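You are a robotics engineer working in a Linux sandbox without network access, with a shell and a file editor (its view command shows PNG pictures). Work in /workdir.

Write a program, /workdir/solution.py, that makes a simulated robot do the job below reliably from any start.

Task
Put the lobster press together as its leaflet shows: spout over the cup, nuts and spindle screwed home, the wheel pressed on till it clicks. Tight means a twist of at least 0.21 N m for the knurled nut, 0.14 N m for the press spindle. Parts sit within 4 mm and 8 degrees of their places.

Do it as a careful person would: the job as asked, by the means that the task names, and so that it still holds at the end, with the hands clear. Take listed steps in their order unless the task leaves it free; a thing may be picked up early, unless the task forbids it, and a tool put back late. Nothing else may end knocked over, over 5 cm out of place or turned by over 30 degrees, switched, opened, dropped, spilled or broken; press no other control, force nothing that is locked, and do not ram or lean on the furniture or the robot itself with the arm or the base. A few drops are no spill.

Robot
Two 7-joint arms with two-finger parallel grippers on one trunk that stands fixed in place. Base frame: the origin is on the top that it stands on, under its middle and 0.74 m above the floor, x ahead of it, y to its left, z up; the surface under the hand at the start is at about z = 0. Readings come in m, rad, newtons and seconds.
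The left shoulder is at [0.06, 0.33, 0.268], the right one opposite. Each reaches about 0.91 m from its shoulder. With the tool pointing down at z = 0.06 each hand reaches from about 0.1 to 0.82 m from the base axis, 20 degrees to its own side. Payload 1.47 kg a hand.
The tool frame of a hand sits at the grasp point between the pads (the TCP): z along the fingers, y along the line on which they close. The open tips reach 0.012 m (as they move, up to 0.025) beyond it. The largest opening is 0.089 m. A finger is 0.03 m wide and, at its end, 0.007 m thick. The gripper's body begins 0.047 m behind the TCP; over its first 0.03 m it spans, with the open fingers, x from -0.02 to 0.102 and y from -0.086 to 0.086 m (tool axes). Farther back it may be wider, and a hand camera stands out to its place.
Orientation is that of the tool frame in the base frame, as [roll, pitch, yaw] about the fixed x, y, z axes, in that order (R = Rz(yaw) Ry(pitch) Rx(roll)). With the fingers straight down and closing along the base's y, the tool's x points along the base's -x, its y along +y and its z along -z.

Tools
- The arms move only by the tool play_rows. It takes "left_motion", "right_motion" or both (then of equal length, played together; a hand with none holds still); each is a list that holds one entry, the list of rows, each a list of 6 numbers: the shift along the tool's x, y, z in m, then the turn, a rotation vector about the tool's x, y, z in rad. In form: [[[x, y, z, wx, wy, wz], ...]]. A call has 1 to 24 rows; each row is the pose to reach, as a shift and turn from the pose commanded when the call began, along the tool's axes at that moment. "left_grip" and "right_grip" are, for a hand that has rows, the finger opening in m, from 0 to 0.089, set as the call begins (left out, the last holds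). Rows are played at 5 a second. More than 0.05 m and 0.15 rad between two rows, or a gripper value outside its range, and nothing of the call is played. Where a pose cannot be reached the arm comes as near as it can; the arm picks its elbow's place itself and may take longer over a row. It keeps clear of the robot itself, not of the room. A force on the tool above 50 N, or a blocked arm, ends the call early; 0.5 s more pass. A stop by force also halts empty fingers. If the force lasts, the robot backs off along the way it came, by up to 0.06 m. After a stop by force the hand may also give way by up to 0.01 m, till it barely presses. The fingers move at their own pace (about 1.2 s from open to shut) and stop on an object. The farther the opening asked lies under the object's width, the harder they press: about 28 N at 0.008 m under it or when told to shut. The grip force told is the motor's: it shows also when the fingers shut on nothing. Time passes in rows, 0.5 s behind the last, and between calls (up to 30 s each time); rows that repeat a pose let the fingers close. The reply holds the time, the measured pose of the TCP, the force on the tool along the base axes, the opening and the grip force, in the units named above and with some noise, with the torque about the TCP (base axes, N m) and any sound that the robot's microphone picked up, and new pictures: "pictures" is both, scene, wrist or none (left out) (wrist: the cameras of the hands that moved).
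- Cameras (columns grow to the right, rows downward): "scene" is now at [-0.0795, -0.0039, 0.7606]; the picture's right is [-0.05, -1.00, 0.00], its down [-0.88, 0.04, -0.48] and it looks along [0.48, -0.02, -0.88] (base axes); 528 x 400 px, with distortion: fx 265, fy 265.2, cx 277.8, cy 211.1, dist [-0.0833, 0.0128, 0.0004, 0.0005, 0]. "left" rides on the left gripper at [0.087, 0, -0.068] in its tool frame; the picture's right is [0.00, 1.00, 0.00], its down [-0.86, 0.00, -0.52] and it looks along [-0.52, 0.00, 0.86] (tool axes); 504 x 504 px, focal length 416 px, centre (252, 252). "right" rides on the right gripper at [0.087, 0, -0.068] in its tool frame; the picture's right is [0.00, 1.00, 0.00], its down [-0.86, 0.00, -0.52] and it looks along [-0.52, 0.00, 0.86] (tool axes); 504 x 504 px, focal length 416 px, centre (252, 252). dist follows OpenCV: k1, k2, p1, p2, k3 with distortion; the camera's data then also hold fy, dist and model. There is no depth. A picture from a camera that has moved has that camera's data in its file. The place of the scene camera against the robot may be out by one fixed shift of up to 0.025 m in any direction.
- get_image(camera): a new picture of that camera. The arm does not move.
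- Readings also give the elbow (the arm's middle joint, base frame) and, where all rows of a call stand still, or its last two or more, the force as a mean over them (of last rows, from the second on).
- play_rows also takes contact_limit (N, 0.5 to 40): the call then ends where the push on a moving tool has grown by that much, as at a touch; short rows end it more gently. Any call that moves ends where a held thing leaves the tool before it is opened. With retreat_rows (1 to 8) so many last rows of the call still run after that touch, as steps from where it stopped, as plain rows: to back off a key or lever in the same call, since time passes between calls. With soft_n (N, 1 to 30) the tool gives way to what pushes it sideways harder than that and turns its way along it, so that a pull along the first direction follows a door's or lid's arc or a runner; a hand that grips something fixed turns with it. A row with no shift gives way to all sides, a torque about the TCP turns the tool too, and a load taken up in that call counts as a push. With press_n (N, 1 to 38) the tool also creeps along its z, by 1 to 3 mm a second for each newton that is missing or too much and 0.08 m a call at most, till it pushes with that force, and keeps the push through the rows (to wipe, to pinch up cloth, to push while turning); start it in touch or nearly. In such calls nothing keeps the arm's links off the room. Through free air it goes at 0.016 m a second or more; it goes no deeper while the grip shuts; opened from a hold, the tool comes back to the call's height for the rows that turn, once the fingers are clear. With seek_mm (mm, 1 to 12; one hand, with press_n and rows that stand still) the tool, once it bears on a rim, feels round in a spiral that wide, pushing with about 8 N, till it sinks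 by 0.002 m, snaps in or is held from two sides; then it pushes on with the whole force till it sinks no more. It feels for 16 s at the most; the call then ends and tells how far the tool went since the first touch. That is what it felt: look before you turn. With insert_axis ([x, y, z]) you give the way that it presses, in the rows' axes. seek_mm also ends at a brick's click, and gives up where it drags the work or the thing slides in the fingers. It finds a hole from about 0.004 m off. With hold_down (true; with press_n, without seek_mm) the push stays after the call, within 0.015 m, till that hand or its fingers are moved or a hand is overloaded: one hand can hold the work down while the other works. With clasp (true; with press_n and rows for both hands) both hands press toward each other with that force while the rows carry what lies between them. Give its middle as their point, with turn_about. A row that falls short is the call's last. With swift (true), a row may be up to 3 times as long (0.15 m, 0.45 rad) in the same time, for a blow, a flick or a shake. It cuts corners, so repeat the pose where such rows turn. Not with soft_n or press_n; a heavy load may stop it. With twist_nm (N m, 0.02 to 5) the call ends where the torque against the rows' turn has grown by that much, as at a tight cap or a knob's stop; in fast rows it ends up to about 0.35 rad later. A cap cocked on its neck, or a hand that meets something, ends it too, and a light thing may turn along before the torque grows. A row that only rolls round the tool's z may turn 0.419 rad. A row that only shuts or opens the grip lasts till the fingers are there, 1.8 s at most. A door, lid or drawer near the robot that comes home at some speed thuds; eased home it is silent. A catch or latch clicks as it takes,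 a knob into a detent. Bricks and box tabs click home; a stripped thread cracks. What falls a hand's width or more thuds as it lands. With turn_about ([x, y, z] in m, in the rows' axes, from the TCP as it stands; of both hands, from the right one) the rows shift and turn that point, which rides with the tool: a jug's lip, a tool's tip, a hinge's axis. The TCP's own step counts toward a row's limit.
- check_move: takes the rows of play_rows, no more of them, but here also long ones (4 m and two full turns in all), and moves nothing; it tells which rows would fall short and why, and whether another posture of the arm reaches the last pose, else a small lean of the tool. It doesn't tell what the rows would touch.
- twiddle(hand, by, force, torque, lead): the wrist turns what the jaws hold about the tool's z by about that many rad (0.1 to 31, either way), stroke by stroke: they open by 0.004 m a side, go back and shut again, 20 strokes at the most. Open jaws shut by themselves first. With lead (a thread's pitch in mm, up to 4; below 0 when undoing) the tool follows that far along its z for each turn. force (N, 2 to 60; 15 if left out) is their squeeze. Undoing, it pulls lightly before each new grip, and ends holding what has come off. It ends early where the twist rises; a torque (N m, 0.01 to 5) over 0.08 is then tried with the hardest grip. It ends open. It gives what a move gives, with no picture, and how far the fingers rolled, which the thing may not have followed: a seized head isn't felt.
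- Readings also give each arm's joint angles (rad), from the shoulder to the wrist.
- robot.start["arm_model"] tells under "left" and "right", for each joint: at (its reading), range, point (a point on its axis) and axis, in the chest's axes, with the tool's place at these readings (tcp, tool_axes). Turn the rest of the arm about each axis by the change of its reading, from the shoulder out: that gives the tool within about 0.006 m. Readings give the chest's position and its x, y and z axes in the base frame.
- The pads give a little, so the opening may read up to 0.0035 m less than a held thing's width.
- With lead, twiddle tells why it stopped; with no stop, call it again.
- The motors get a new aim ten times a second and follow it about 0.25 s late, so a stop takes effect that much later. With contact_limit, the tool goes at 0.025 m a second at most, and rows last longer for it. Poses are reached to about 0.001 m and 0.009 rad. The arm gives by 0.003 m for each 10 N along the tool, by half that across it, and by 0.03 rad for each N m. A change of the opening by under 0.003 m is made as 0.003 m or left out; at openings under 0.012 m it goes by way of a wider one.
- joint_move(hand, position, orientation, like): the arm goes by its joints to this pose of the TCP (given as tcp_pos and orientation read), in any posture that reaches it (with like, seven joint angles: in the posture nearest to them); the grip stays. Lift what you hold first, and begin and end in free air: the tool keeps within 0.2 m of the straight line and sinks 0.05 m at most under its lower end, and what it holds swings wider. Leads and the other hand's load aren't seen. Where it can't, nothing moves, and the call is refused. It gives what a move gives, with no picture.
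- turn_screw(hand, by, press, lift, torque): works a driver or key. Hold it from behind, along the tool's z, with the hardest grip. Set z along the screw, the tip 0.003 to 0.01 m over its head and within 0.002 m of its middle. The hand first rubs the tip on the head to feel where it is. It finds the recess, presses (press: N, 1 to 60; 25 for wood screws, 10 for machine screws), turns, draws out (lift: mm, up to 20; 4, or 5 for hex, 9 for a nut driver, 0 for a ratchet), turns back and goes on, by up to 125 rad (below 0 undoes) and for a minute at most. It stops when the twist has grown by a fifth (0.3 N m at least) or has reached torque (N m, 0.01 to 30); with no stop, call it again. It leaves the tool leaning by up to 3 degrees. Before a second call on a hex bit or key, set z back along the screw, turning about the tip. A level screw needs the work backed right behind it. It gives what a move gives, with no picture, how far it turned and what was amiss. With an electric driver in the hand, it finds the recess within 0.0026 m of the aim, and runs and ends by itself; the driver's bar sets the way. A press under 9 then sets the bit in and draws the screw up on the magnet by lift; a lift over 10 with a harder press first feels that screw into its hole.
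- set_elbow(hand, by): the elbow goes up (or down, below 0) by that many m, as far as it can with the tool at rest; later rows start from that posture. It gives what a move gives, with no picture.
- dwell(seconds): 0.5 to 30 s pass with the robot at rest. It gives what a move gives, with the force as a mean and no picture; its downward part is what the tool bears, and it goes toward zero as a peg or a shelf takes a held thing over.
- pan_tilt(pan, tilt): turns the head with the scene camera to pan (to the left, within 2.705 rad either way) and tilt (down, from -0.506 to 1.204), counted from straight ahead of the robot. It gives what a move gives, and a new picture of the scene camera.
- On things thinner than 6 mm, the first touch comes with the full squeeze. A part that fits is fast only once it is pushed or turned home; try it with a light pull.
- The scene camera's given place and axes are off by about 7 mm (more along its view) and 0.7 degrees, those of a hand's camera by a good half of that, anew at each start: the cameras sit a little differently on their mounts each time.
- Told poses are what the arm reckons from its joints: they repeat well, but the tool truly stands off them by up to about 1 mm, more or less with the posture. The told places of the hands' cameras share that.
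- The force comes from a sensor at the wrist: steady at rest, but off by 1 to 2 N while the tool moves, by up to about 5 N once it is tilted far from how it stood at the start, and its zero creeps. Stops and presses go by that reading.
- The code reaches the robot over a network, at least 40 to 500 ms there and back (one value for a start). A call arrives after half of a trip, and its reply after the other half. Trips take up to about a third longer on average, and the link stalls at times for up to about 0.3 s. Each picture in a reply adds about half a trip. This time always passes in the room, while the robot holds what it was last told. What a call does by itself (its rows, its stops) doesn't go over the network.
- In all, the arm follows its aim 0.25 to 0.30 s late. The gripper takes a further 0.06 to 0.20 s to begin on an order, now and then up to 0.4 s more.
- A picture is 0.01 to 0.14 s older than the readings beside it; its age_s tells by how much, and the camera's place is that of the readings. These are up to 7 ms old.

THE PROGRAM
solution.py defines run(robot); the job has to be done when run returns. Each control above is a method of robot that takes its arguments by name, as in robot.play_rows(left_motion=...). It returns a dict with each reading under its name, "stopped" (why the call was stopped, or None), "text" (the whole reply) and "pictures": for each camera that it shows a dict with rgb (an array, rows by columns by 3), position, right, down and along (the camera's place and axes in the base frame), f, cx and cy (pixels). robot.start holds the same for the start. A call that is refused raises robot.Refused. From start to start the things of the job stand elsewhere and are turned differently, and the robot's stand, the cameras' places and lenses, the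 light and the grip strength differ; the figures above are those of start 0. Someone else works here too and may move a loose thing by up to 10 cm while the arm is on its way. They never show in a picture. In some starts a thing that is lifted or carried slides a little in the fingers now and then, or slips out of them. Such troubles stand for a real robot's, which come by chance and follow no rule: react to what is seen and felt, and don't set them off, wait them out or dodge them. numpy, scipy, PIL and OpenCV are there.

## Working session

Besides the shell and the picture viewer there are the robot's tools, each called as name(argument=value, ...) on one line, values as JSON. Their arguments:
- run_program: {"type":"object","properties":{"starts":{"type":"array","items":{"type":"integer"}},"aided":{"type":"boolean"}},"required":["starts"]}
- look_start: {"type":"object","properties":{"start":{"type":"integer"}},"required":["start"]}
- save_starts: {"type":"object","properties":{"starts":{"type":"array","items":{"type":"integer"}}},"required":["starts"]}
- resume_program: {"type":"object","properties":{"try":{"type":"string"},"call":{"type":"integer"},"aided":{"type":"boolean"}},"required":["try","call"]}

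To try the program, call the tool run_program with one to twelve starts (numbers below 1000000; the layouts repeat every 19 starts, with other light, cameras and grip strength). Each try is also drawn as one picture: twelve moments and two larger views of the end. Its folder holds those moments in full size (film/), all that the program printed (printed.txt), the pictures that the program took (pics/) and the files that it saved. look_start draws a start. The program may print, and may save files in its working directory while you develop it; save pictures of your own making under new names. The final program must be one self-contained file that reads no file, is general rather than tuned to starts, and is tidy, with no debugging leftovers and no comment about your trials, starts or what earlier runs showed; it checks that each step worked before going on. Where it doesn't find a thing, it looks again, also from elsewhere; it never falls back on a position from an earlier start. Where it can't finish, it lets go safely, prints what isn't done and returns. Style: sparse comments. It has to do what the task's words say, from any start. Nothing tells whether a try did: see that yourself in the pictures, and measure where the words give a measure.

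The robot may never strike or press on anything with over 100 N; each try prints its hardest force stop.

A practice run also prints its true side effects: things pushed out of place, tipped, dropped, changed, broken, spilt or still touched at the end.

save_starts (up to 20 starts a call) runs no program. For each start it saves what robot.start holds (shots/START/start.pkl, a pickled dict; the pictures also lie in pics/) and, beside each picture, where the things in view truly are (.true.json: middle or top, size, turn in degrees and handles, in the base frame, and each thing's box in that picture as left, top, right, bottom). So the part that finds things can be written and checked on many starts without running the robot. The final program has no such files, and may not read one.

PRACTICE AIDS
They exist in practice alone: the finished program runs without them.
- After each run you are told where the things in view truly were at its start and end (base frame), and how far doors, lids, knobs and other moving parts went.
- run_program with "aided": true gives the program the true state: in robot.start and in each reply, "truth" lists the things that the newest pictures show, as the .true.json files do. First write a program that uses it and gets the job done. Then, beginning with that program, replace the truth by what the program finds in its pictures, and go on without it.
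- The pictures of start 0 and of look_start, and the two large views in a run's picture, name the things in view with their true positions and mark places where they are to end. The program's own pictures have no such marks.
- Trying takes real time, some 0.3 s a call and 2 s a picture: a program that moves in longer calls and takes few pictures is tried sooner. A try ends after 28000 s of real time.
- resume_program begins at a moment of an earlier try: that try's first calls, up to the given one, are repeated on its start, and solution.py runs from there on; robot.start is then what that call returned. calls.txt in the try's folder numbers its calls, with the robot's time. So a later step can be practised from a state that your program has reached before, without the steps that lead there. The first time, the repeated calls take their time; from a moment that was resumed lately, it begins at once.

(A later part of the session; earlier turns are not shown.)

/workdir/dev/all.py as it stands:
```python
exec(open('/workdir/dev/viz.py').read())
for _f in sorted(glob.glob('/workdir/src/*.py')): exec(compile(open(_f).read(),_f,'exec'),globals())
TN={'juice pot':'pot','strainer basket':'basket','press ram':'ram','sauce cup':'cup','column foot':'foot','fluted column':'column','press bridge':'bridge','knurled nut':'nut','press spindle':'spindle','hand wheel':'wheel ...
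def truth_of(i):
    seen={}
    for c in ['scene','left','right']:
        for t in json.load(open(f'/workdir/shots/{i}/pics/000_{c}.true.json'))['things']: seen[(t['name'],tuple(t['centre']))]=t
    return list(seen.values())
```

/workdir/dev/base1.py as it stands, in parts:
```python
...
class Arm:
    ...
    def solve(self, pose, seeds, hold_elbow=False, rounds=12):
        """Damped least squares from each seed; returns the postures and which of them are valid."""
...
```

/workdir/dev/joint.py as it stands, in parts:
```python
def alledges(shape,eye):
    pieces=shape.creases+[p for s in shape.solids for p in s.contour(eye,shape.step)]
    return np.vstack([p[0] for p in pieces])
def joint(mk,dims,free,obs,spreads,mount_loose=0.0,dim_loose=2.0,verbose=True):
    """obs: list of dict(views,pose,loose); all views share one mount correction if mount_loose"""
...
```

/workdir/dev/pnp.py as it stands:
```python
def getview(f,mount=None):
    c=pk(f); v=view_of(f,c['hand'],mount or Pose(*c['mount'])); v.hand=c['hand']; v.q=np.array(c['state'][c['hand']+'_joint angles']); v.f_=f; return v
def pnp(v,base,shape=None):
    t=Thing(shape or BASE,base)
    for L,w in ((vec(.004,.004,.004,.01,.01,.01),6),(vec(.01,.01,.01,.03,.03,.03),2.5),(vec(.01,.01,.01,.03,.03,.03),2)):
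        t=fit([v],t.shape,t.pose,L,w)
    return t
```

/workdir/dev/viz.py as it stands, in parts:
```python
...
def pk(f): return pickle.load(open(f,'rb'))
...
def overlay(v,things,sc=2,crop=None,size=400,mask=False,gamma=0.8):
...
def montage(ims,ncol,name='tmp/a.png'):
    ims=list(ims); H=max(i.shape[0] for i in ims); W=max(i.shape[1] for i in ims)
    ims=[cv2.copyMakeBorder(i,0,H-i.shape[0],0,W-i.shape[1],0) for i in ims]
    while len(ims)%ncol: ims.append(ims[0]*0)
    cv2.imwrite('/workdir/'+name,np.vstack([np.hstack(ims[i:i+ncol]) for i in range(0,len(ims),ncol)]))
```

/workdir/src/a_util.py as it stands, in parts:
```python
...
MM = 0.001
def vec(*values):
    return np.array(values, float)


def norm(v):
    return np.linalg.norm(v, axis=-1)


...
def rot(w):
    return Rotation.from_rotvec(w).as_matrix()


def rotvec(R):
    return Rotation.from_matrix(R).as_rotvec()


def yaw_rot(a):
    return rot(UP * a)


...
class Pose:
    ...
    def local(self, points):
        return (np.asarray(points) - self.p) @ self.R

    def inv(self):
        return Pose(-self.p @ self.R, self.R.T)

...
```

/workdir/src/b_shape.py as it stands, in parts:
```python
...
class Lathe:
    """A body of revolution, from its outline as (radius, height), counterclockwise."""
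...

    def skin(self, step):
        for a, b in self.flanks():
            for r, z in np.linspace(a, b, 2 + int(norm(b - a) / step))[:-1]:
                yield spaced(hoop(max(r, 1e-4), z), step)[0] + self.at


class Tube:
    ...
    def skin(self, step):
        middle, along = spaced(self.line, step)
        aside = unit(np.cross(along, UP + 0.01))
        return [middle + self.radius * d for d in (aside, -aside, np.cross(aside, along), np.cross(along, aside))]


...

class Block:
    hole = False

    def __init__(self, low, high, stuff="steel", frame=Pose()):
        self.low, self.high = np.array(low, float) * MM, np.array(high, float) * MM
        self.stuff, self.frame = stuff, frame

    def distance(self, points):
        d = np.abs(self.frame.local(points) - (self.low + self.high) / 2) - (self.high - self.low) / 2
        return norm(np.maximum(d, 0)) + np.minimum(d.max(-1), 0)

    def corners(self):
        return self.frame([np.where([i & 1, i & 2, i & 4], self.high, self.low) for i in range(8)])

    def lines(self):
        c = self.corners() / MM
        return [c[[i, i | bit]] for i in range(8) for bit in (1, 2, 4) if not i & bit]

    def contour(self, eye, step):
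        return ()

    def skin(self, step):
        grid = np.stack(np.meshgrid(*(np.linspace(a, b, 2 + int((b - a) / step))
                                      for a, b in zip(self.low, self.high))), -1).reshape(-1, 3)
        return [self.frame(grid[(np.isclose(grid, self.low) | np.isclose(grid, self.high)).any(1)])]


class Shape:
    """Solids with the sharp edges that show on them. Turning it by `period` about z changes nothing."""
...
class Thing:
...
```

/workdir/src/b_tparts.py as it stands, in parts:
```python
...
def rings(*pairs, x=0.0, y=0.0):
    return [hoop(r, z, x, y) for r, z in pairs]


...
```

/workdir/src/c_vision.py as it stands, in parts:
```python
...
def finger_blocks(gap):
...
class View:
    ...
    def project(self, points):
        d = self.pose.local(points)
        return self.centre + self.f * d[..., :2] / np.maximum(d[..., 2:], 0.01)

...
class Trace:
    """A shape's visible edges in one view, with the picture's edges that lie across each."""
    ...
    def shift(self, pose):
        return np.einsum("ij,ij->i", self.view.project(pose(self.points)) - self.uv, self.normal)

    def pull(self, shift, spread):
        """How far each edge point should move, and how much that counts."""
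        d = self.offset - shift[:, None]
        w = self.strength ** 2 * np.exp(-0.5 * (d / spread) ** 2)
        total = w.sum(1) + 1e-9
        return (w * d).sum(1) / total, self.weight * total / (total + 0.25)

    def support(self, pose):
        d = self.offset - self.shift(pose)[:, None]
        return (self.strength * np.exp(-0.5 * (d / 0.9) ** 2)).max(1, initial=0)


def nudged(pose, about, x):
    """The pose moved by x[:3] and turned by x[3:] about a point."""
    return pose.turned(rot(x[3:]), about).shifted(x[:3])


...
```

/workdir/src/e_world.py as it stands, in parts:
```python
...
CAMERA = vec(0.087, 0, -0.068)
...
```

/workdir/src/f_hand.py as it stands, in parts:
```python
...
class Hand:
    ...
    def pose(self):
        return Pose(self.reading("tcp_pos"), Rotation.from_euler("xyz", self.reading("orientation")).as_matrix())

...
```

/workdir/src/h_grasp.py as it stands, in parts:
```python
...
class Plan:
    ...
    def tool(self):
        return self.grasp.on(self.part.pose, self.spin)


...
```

View /workdir/tmp/a.png

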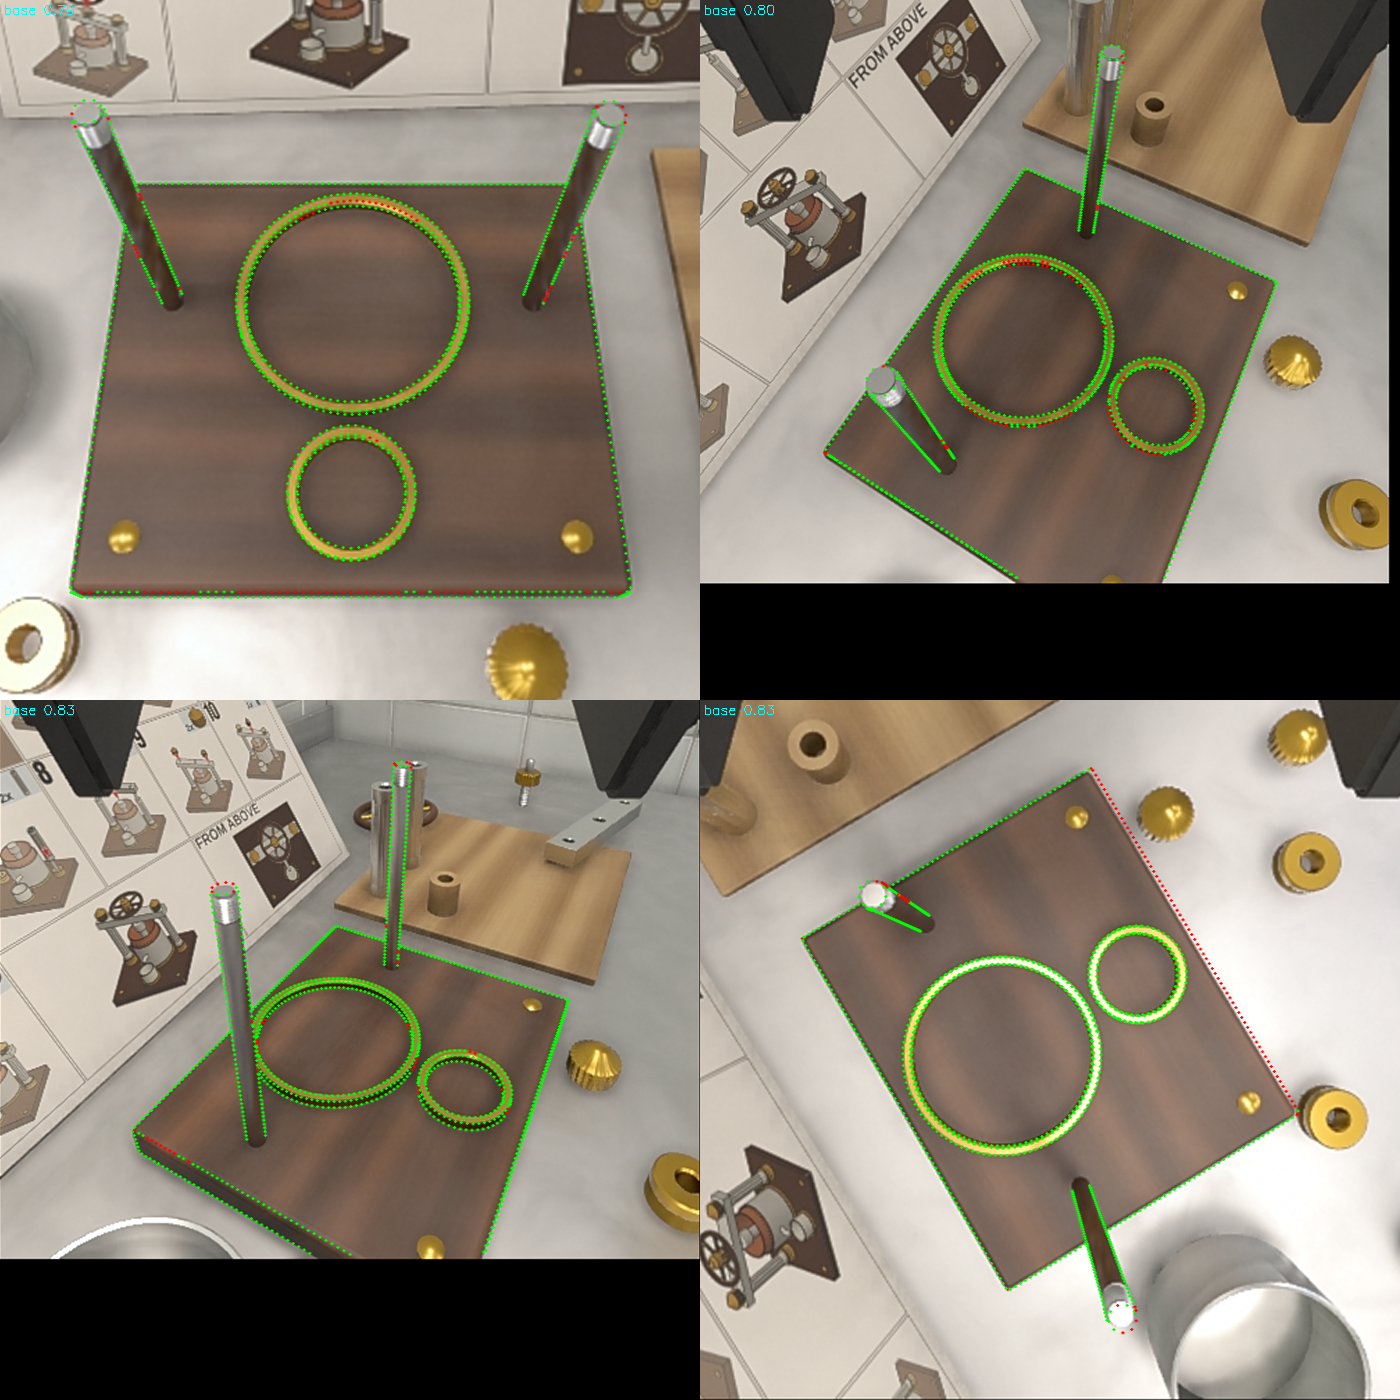

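```bash
cd /workdir; cat > tmp/c5.py <<'E'
exec(open('dev/all.py').read()); exec(open('dev/pnp.py').read())
b=Pose((.3862,-.0474,0),yaw_rot(.001))
def zoom(v,p,half=30,size=330):
    c=v.project(p); sc=size/2/half; M=np.array([[-sc,0,size/2+sc*c[0]],[0,-sc,size/2+sc*c[1]]])
    return cv2.warpAffine((255*(v.rgb[:,:,::-1]/255.)**0.7).astype(np.uint8),M,(size,size),flags=cv2.INTER_CUBIC)
ims=[]
for n in (12,30,34):
    v=getview(f'runs/010_start7/v{n:03d}.pkl')
    for p,h in (((0,.08,.16),30),((-.082,0,.022),45),((-.105,.095,.015),45),((0,-.08,.16),30)): ims.append(zoom(v,b(p),h))
montage(ims,4)
E
python tmp/c5.py
```

```text
(no output)
```

View /workdir/tmp/a.png

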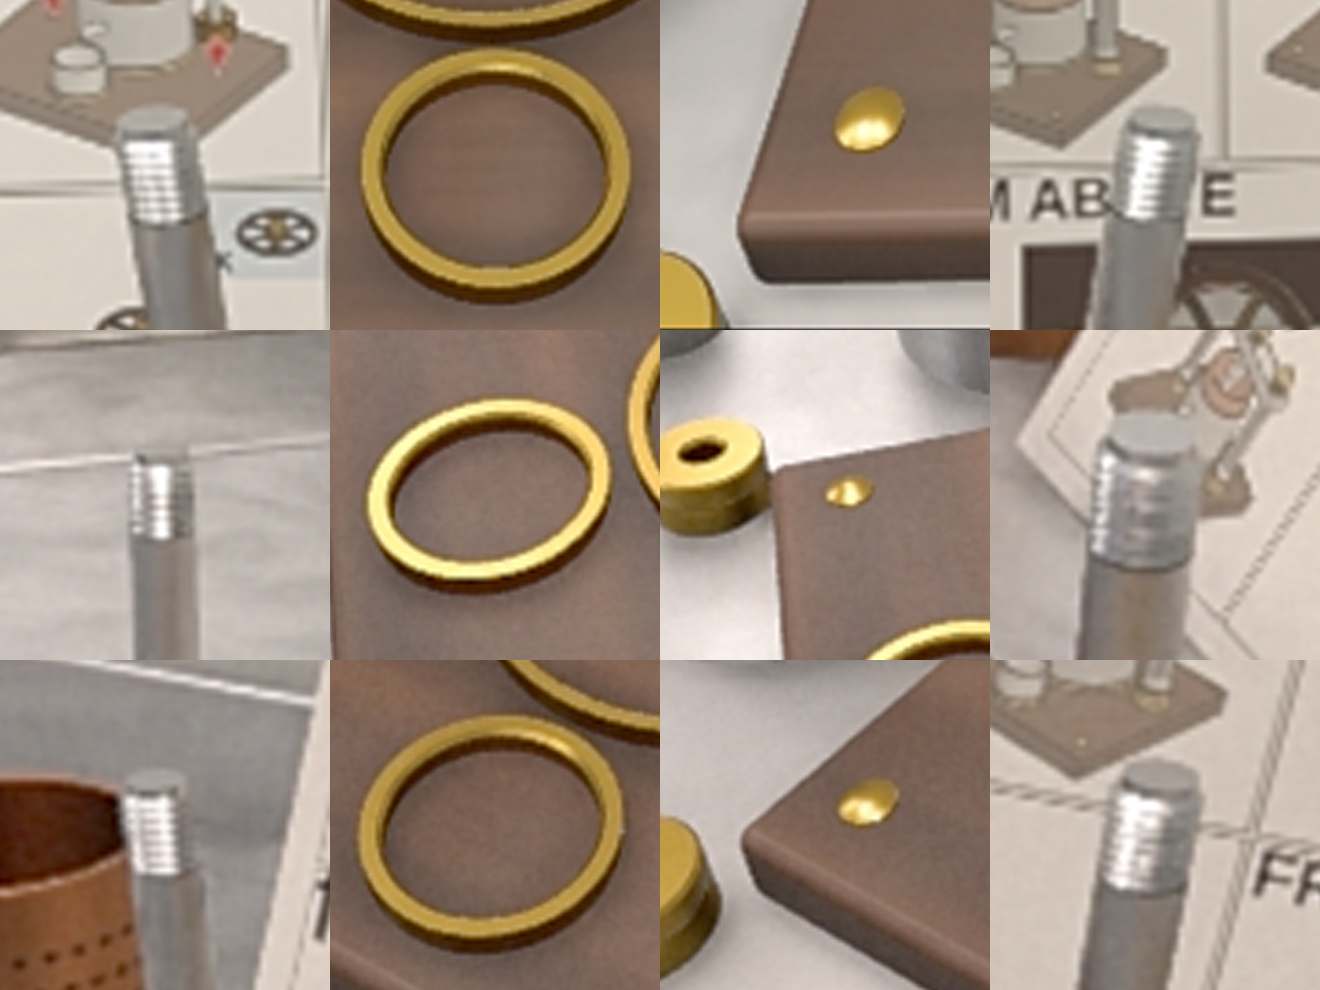

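```bash
cd /workdir; cat > tmp/c6.py <<'E'
exec(open('dev/all.py').read()); exec(open('dev/pnp.py').read())
ims=[]
for f in ('runs/010_start7/v030.pkl','runs/010_start3/v012.pkl'):
    v=getview(f); im=(255*(v.rgb[300:,:,::-1]/255.)**0.5).astype(np.uint8)
    for sl in (slice(0,160),slice(344,504)):
        z=cv2.resize(im[:,sl],None,fx=3,fy=3,interpolation=cv2.INTER_CUBIC)
        for b in finger_blocks(v.gap)[::4]:
            for l in b.lines():
                uv=(v.project(v.tool(l*MM))+0.5-[sl.start,300])*3; cv2.line(z,*[tuple(p) for p in uv.astype(int).tolist()],(0,255,0),1)
        ims.append(z)
montage(ims,4)
E
python tmp/c6.py
```

```text
(no output)
```

View /workdir/tmp/a.png

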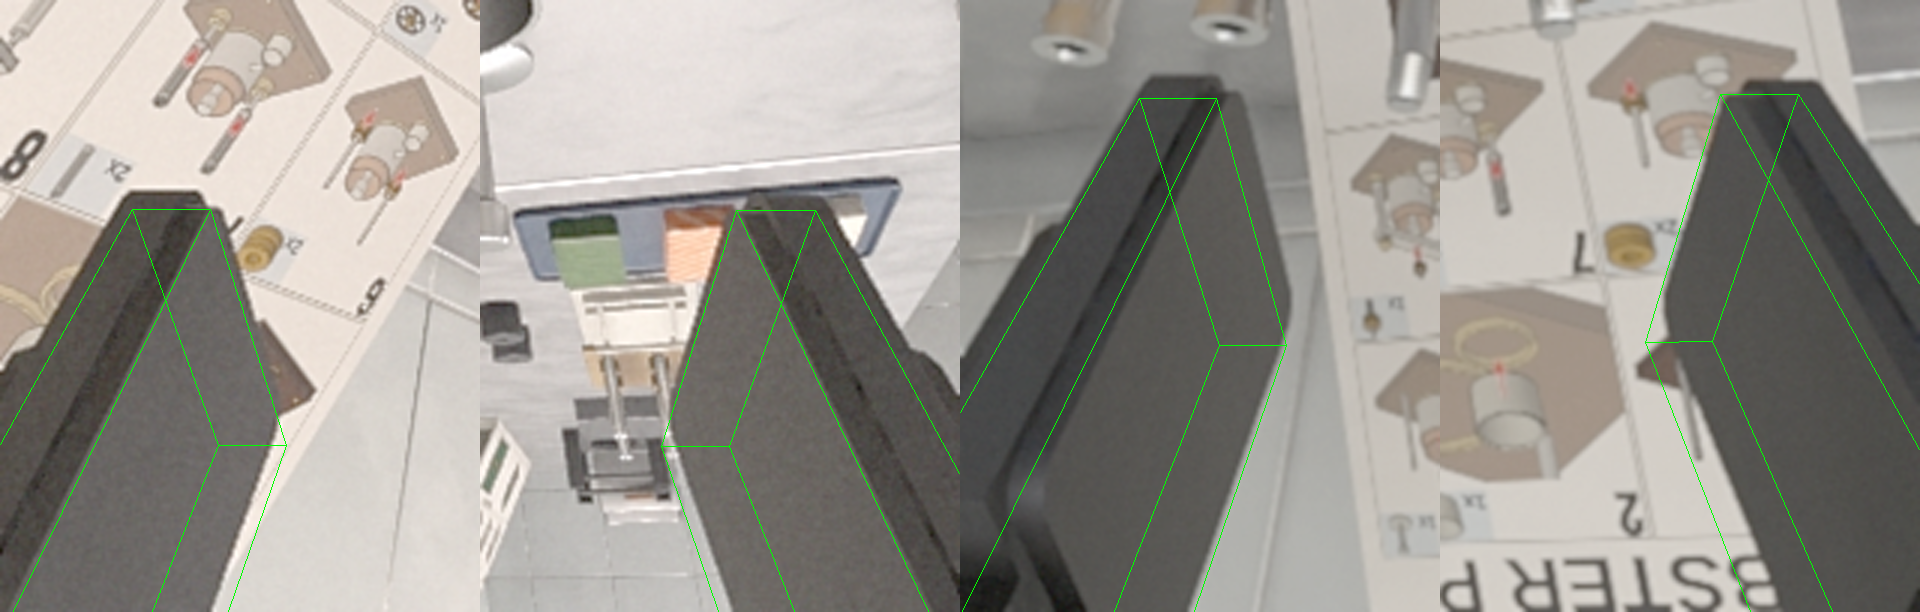

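```bash
cd /workdir; python - <<'E'
s=open('src/b_shape.py').read()
old=s[s.index('class Block:'):s.index('    def skin(self, step):\n        grid = np.stack(np.meshgrid(*(np.linspace')]
new='''class Block:
    hole = False

    def __init__(self, low, high, stuff="steel", frame=Pose(), rounding=0.0):
        self.low, self.high = np.array(low, float) * MM, np.array(high, float) * MM
        self.stuff, self.frame, self.rounding = stuff, frame, rounding * MM

    def distance(self, points):
        d = np.abs(self.frame.local(points) - (self.low + self.high) / 2) - (self.high - self.low) / 2 + self.rounding
        return norm(np.maximum(d, 0)) + np.minimum(d.max(-1), 0) - self.rounding

    def corners(self):
        return self.frame([np.where([i & 1, i & 2, i & 4], self.high - self.rounding, self.low + self.rounding)
                           for i in range(8)])

    def lines(self):
        c = self.corners() / MM
        return [c[[i, i | bit]] for i in range(8) for bit in (1, 2, 4) if not i & bit]

    def contour(self, eye, step):
        for line in self.lines() if self.rounding else ():
            for points, along in Tube(line, self.rounding / MM).contour(eye, step):
                if self.distance(points[len(points) // 2]) > -1e-6:
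                    yield points, along

'''
open('src/b_shape.py','w').write(s.replace(old,new))
E
cat > dev/bundle.py <<'E'
from scipy.sparse import lil_matrix
BD=dict(x0=-118.5,x1=60,hy=106.3,top=20,rr=2.,ri=47.2,ro=51,rz=25,ci=21.4,co=25.2,cx=-82,ry=80,rad=4.8,rt=167,rtr=4.2,rx=0,vx=-102,vy=90,vr=6.)
def mkbase(d):
    slab=Block((d['x0'],-d['hy'],0),(d['x1'],d['hy'],d['top']),'dark',rounding=d['rr']); solids=[slab]; lines=[]
    for a,b,x in((d['ri'],d['ro'],0),(d['ci'],d['co'],d['cx'])):
        solids.append(Lathe([(a,20),(b,20),(b,d['rz']),(a,d['rz'])],(x,0,0),'brass')); lines+=rings((a,d['rz']),(b,d['rz']),x=x)
    for s in(-1,1):
        solids.append(Lathe([(0,20),(d['rad'],20),(d['rad'],d['rt']-1),(d['rad']-1,d['rt']),(0,d['rt'])],(d['rx'],s*d['ry'],0))); lines+=rings((d['rtr'],d['rt']),x=d['rx'],y=s*d['ry'])
        lines+=rings((d['vr'],20.3),x=d['vx'],y=s*d['vy'])
    return Shape('base',solids,lines,math.tau,3)
FD=dict(zt=13.5,zp=12.3,xf=-14.,t=6.8,h=44.4,sl=0.)
def mkfing(d):
    h=d['h']; L=[[(15,h+2,d['zt']),(15,h+6,d['zt'])],[(12,h,d['zp']),(-11,h,d['zp'])],[(d['xf'],h,d['zp']-3),(d['xf']-d['sl'],h,d['zp']-20)],[(15,h+d['t'],10),(15,h+d['t'],-6)]]
    return Shape('fingers',[Tube([(0,0,-60),(0,0,-61)],.1)],[np.array(l)*[1,s,1] for l in L for s in(1,-1)],math.tau,1.0)
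def dimcols(tr,P,sh,mk,dims,free,alts):
    eye=P.local(tr.view.pose.p); A=alledges(sh,eye); pts=tr.points
    idx=np.array([norm(A-p).argmin() for p in pts]); J=np.zeros((len(idx),len(free)))
    for k,a in enumerate(alts):
        B=alledges(a,eye)
        if B.shape==A.shape: tr.points=B[idx]; J[:,k]=np.clip(tr.shift(P)/0.003,-8,8)
    tr.points=pts; return J
def bundle(runs,bd,fd,bfree,ffree,spreads,use_tool=False,vp=0.0005,vr=0.0015):
    """runs: list of dict(base,views,mount{hand})"""
    nb,nf=len(bfree),len(ffree); col=nb+nf; W=[np.ones(nb+nf)/4]
    for r in runs:
        r['c']=col; col+=3; W.append(np.full(3,1e2)); r['mc']={}
        for h in r['mount']: r['mc'][h]=col; col+=6; W.append(1/vec(.004,.004,.004,.006,.006,.006)**2)
        for v in r['views']:
            v.c=col; col+=6; W.append(1/vec(vp,vp,vp,vr,vr,vr)**2)
            if not hasattr(v,'e'): v.e=np.zeros(6)
    W=np.concatenate(W); N=col
    def P6(x): return Pose(x[:3],rot(x[3:]))
    for sp in spreads:
        B,F=mkbase(bd),mkfing(fd); Ba=[mkbase({**bd,k:bd[k]+.003}) for k in bfree]; Fa=[mkfing({**fd,k:fd[k]+.003}) for k in ffree]
        rows=[]; cur=np.zeros(N)
        for r in runs:
            for h,m in r['mount'].items(): cur[r['mc'][h]:r['mc'][h]+6]=m
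            for v in r['views']:
                m=r['mount'][v.hand]; cur[v.c:v.c+6]=v.e; told=v.tool@NOM if use_tool else v.told
                def cam(m,e): return nudged(told,v.tool.p,e)@P6(m)
                v.pose=cam(m,v.e); P=r['base']; tr=Trace(v,B,P,math.ceil(2.2*sp+1),v.cover)
                J=[dimcols(tr,P,B,mkbase,bd,bfree,Ba)]; cols=list(range(nb))+[r['c']+i for i in range(3)]+[r['mc'][v.hand]+i for i in range(6)]+[v.c+i for i in range(6)]
                for e in np.eye(6)[[0,1,5]]: J.append(tr.shift(nudged(P,P.p,e*1e-5))[:,None]/1e-5)
                for e in np.eye(6): v.pose=cam(m+e*1e-5,v.e); J.append(tr.shift(P)[:,None]/1e-5)
                for e in np.eye(6): v.pose=cam(m,v.e+e*1e-5); J.append(tr.shift(P)[:,None]/1e-5)
                rows.append((tr,np.hstack(J),np.array(cols),1.0,P)); v.tr=tr; v.pose=cam(m,v.e)
                if ffree is not None and abs(v.gap-0.0888)<0.0004:
                    import copy; u=copy.copy(v); u.free=np.ones_like(v.free); u.free[-3:]=0; u.pose=NOM@P6(m); I=Pose()
                    tf=Trace(u,F,I,math.ceil(2.2*sp+1)); J=[dimcols(tf,I,F,mkfing,fd,ffree,Fa)]
                    for e in np.eye(6): u.pose=NOM@P6(m+e*1e-5); J.append(tf.shift(I)[:,None]/1e-5)
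                    u.pose=NOM@P6(m); v.tf=tf
                    rows.append((tf,np.hstack(J),np.array([nb+i for i in range(nf)]+[r['mc'][v.hand]+i for i in range(6)]),FW,I))
        dx=np.zeros(N)
        for it in range(4):
            H=np.diag(W); g=-W*(cur+dx)
            for tr,J,c,k,_ in rows:
                d,w=tr.pull(J@dx[c],sp); w=k*w*0.25/sp**2; H[np.ix_(c,c)]+=(J.T*w)@J; g[c]+=J.T@(w*d)
            dx+=np.linalg.solve(H,g)
        for k,n in enumerate(bfree): bd[n]+=dx[k]
        for k,n in enumerate(ffree): fd[n]+=dx[nb+k]
        for r in runs:
            x=dx[r['c']:r['c']+3]; r['base']=nudged(r['base'],r['base'].p,vec(x[0],x[1],0,0,0,x[2]))
            for h in r['mount']: r['mount'][h]=r['mount'][h]+dx[r['mc'][h]:r['mc'][h]+6]
            for v in r['views']: v.e=v.e+dx[v.c:v.c+6]
    sd=np.sqrt(np.diag(np.linalg.inv(H)))
    print(', '.join(f'{k}={bd[k]:.2f}({sd[j]:.2f})' for j,k in enumerate(bfree))); print(', '.join(f'{k}={fd[k]:.2f}({sd[nb+j]:.2f})' for j,k in enumerate(ffree)))
    for r in runs:
        print(r['base'].p.round(4),round(r['base'].yaw,4),{h:(m*1000).round(1).tolist() for h,m in r['mount'].items()})
        print('  view err rms',(np.sqrt(np.mean([v.e**2 for v in r['views']],0))*1000).round(2),'score',np.mean([v.tr.weight@v.tr.support(r['base'])/v.tr.weight.sum() for v in r['views']]).round(3),'fing',np.mean([v.tf.support(Pose()).mean() for v in r['views']]).round(3))
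FW=0.5
_a=math.asin(0.5168); NOM=Pose(CAMERA,np.array([[0,1,0],[-math.cos(_a),0,-math.sin(_a)],[-math.sin(_a),0,math.cos(_a)]]).T)
def loadrun(name,base,step=1):
    F=sorted(glob.glob(f'runs/{name}/v*.pkl')); M={}
    for f in F: c=pk(f); M[c['hand']]=np.r_[c['mount'][0],rotvec(c['mount'][1])]
    V=[getview(f) for f in F[::step]]
    for v in V: v.cover=[]; del v.light,v.yellow,v.red
    return dict(base=base,views=V,mount=M)
E
cat > tmp/c7.py <<'E'
exec(open('dev/all.py').read()); exec(open('dev/pnp.py').read()); exec(open('dev/joint.py').read()); exec(open('dev/bundle.py').read())
runs=[loadrun('010_start7',Pose((.3862,-.0474,0),yaw_rot(.001))),loadrun('010_start3',Pose((.3868,.054,0),yaw_rot(-.007)))]
t=time.time()
bundle(runs,BD,FD,list(BD),['zt','zp','xf','t','sl'],[4,3,2,1.5,1.2])
bundle(runs,BD,FD,list(BD),['zt','zp','xf','t','sl'],[1,0.8,0.8,0.8]); print(time.time()-t)
pickle.dump((BD,FD,[(r['base'].p,r['base'].yaw,r['mount'],[v.e for v in r['views']]) for r in runs]),open('tmp/b1.pkl','wb'))
B=mkbase(BD); r=runs[0]
montage([overlay(v,[Thing(B,r['base'])],crop=Thing(B,r['base']),size=650) for v in (r['views'][0],r['views'][10],r['views'][29],r['views'][37])],2)
for v in r['views']: print(v.hand[0],round(v.tool.yaw,1),(v.e*1000).round(1))
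E
python tmp/c7.py
```

```text
x0=-118.01(0.21), x1=60.58(0.12), hy=107.24(0.19), top=19.04(0.24), rr=2.21(0.27), ri=47.82(0.09), ro=48.83(0.09), rz=20.74(0.13), ci=22.02(0.06), co=23.07(0.06), cx=-83.47(0.15), ry=79.85(0.14), rad=4.69(0.02), rt=167.60(0.28), rtr=4.13(0.05), rx=-0.70(0.04), vx=-98.79(0.19), vy=87.91(0.17), vr=5.49(0.06)
zt=11.15(0.39), zp=11.21(0.59), xf=-14.54(0.26), t=6.60(0.17), sl=-0.09(0.17)
[ 0.3865 -0.0472  0.    ] 0.0006 {'right': [2.4, 0.7, -1.1, 3.2, -4.5, -1.5], 'left': [0.6, -6.7, 1.4, 4.9, -1.7, -3.1]}
  view err rms [0.22 0.19 0.33 0.77 0.49 0.34] score 0.727 fing 0.698
[0.3871 0.0541 0.    ] 0.0001 {'right': [-4.1, 2.4, -1.1, 3.9, 3.0, -3.2], 'left': [0.8, -3.3, 1.0, 5.2, 4.9, -6.2]}
  view err rms [0.4  0.3  0.2  0.65 0.76 0.38] score 0.717 fing 0.706
x0=-117.55(0.18), x1=61.53(0.10), hy=107.55(0.16), top=19.87(0.18), rr=3.29(0.19), ri=47.19(0.07), ro=47.19(0.07), rz=24.81(0.09), ci=21.38(0.04), co=21.39(0.04), cx=-82.05(0.13), ry=80.10(0.12), rad=4.75(0.01), rt=167.87(0.24), rtr=3.97(0.03), rx=0.02(0.03), vx=-98.17(0.16), vy=88.01(0.14), vr=5.49(2.00)
zt=11.44(0.33), zp=10.80(0.51), xf=-13.96(0.22), t=7.02(0.14), sl=-0.05(0.12)
[ 0.3858 -0.0471  0.    ] 0.001 {'right': [2.4, 0.2, -1.7, 1.2, -4.2, -1.7], 'left': [0.5, -7.3, 0.8, 2.3, -1.0, -3.5]}
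  view err rms [0.29 0.28 0.53 1.13 0.7  0.44] score 0.916 fing 0.922
[0.3865 0.054  0.    ] 0.0009 {'right': [-4.2, 1.9, -1.7, 2.1, 3.6, -3.5], 'left': [0.7, -3.6, 0.4, 4.6, 5.5, -6.9]}
  view err rms [0.51 0.4  0.37 0.89 0.87 0.49] score 0.917 fing 0.727
39.13993048667908
r 3.1 [-0.3 -0.1  0.3  0.4 -0.  -0.4]
r -1.6 [ 0.  -0.3  0.2 -0.2  0.4  0.1]
r -0.0 [ 0.2  0.2 -0.   0.4 -0.6 -0.1]
r -0.0 [ 0.1  0.2  0.1  0.4 -0.4 -0.4]
r 1.0 [-0.1  0.3  0.2 -0.2 -0.4  0.3]
r 2.1 [-0.4  0.   0.5 -0.1 -0.8 -0.6]
r 3.1 [-0.4 -0.1  0.4  0.3 -0.4 -0.3]
r -2.1 [ 0.2 -0.4  0.1  1.4 -0.7  0.7]
r -1.1 [ 0.  -0.1 -0.   0.3  0.3 -0.6]
r 1.0 [ 0.2  0.6  0.3  0.2  0.6 -0.2]
r 2.1 [-0.5  0.5  0.2 -0.1 -0.9 -0.6]
r 3.1 [-0.5 -0.2  0.4  0.1 -1.3 -0.4]
r -2.1 [ 0.  -0.7  0.4  0.8 -0.9 -0.1]
r -1.1 [ 0.4 -0.1  0.1  0.4  0.6  0.1]
r -0.0 [ 0.1  0.1 -0.   0.3 -1.1 -0.2]
r 1.0 [-0.1  0.3 -0.1  1.4 -0.9 -0.1]
r 2.1 [-0.   0.2 -0.1  1.1  0.1  0.1]
r 3.1 [-0.   0.4 -0.1  0.9  0.7 -0.2]
r -2.1 [ 0.   0.1  0.1 -0.1  0.5 -0.1]
r -1.1 [-0.  -0.   0.  -0.2 -0.5 -0.2]
l 1.5 [-0.4  0.2 -0.5  1.1  0.3  0.3]
l 3.1 [ 0.  -0.1 -0.5  1.3  0.  -0.6]
l -1.6 [ 0.3  0.  -0.6  0.9 -0.2 -0.3]
l -1.6 [ 0.3  0.1 -0.5  0.8 -0.  -0.1]
l -0.5 [ 0.4  0.1 -0.6  2.8 -0.1  0.2]
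l 0.5 [ 0.2  0.1 -0.9  1.8  0.3  0.7]
l 1.6 [-0.2 -0.  -0.6  1.7  0.1  0.3]
l 2.6 [-0.1 -0.1 -0.8  1.7 -0.9 -0.5]
l -2.6 [ 0.1 -0.3 -0.7  1.9 -0.5 -0.6]
l -1.9 [ 0.5 -0.7 -0.4  1.4 -1.6  0.6]
l 0.8 [-0.2  0.2 -0.5  1.5  0.8 -0.2]
l 1.6 [-0.7  0.2 -1.1  1.   0.6  0.1]
l 2.6 [-0.4 -0.1 -1.   1.9  0.1 -0. ]
l -2.6 [ 0.2 -0.5  0.1  2.  -0.9 -1.3]
l -1.6 [-0.1 -0.1 -1.   0.8  1.  -0.3]
l -0.5 [ 0.1  0.  -0.9  0.8  0.3  0.1]
l 0.5 [ 0.6  0.3 -0.7  1.2 -1.1  0.2]
l 1.3 [ 0.4  0.3 -0.7  1.5 -1.4 -0.5]
l -2.6 [-0.2 -0.3 -0.8  0.2 -0.1 -0.9]
```

```bash
cd /workdir; cat > tmp/c8.py <<'E'
exec(open('dev/all.py').read()); exec(open('dev/pnp.py').read()); exec(open('dev/joint.py').read()); exec(open('dev/bundle.py').read())
BD,FD,R=pk('tmp/b1.pkl'); BD.update(ro=51,co=25.2,vr=5.5,vx=-98,vy=88,rz=25)
runs=[loadrun(n,Pose(p,yaw_rot(y))) for n,(p,y,_,_) in zip(('010_start7','010_start3'),R)]
for r,(p,y,m,E) in zip(runs,R):
    r['mount']=m
    for v,e in zip(r['views'],E): v.e=e
bundle(runs,BD,FD,[k for k in BD if k!='vr'],['zt','zp','xf','t','sl'],[1.2,1,0.8,0.8,0.8])
bundle(runs,BD,FD,list(BD),['zt','zp','xf','t','sl'],[0.7,0.7,0.7])
pickle.dump((BD,FD,[(r['base'].p,r['base'].yaw,r['mount'],[v.e for v in r['views']]) for r in runs]),open('tmp/b2.pkl','wb'))
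B=mkbase(BD); r=runs[0]
ims=[overlay(v,[Thing(B,r['base'])],crop=Thing(B,r['base']),size=650) for v in (r['views'][10],r['views'][37])]
for r in runs:
  for v in (r['views'][1],r['views'][-2]):
    z=cv2.resize((255*(v.rgb[300:,:,::-1]/255.)**0.5).astype(np.uint8),None,fx=2.5,fy=2.5,interpolation=cv2.INTER_CUBIC)
    for p,s in zip(v.tf.uv,v.tf.support(Pose())): cv2.circle(z,tuple(((p+.5-[0,300])*2.5*16-8).astype(int).tolist()),14,(0,255,0) if s>.4 else (0,0,255),-1,cv2.LINE_AA,4)
    ims.append(np.hstack([z[:,:325],z[:,-325:]]))
montage(ims,2)
bundle(runs,BD,FD,list(BD),['zt','zp','xf','t','sl'],[2,1.5,1,0.7,0.7],use_tool=True)
E
python tmp/c8.py
```

```text
x0=-117.46(0.18), x1=61.52(0.10), hy=107.48(0.16), top=19.83(0.18), rr=3.62(0.19), ri=47.10(0.07), ro=50.93(0.08), rz=25.32(0.09), ci=21.36(0.04), co=25.16(0.04), cx=-81.87(0.12), ry=79.97(0.12), rad=4.74(0.01), rt=167.72(0.24), rtr=3.95(0.03), rx=0.03(0.03), vx=-98.01(0.16), vy=87.85(0.14)
zt=11.94(0.33), zp=11.30(0.51), xf=-13.75(0.22), t=7.09(0.14), sl=-0.00(0.12)
[ 0.3858 -0.0471  0.    ] 0.001 {'right': [2.4, -0.1, -1.3, 1.1, -4.2, -1.7], 'left': [0.5, -7.7, 1.2, 2.2, -1.0, -3.5]}
  view err rms [0.27 0.21 0.53 1.11 0.58 0.44] score 0.919 fing 0.918
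[0.3864 0.054  0.    ] 0.0007 {'right': [-4.2, 1.6, -1.3, 2.0, 3.5, -3.5], 'left': [0.7, -2.3, 1.5, 7.6, 5.5, -6.7]}
  view err rms [0.44 0.32 0.27 0.89 0.69 0.45] score 0.918 fing 0.912
x0=-117.51(0.17), x1=61.54(0.09), hy=107.52(0.16), top=19.79(0.16), rr=3.58(0.17), ri=47.12(0.07), ro=50.95(0.07), rz=25.32(0.08), ci=21.38(0.04), co=25.17(0.04), cx=-81.90(0.12), ry=80.01(0.12), rad=4.75(0.01), rt=167.80(0.23), rtr=3.93(0.03), rx=0.02(0.03), vx=-98.04(0.15), vy=87.88(0.13), vr=5.60(0.04)
zt=11.86(0.32), zp=11.18(0.50), xf=-13.71(0.21), t=7.12(0.14), sl=-0.00(0.10)
[ 0.3858 -0.0471  0.    ] 0.001 {'right': [2.3, -0.1, -1.4, 1.2, -4.2, -1.7], 'left': [0.5, -7.6, 1.0, 2.1, -0.9, -3.5]}
  view err rms [0.28 0.22 0.57 1.22 0.62 0.47] score 0.92 fing 0.92
[0.3865 0.054  0.    ] 0.0008 {'right': [-4.2, 1.6, -1.4, 2.1, 3.6, -3.5], 'left': [0.7, -2.2, 1.4, 7.6, 5.6, -6.7]}
  view err rms [0.46 0.34 0.28 0.94 0.71 0.46] score 0.918 fing 0.914
x0=-117.48(0.17), x1=61.54(0.09), hy=107.50(0.15), top=19.87(0.16), rr=3.63(0.17), ri=47.12(0.07), ro=50.95(0.07), rz=25.36(0.08), ci=21.37(0.04), co=25.16(0.04), cx=-81.88(0.12), ry=80.00(0.12), rad=4.75(0.01), rt=167.81(0.23), rtr=3.93(0.03), rx=-0.00(0.03), vx=-98.03(0.15), vy=87.86(0.13), vr=5.59(0.04)
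zt=11.59(0.32), zp=11.44(0.50), xf=-14.21(0.21), t=7.71(0.14), sl=-0.00(0.10)
[ 0.3863 -0.0464  0.    ] 0.0003 {'right': [2.3, 0.1, -0.9, 0.8, -3.7, -2.0], 'left': [0.4, -7.4, 1.5, 1.5, -0.3, -4.0]}
  view err rms [0.28 0.38 0.47 1.26 0.76 0.51] score 0.922 fing 0.952
[0.3862 0.0541 0.    ] -0.0003 {'right': [-4.3, 1.9, -0.9, 1.7, 4.1, -3.6], 'left': [0.6, -2.0, 1.9, 7.2, 5.8, -6.9]}
  view err rms [0.21 0.2  0.26 0.59 0.6  0.52] score 0.919 fing 0.945
```

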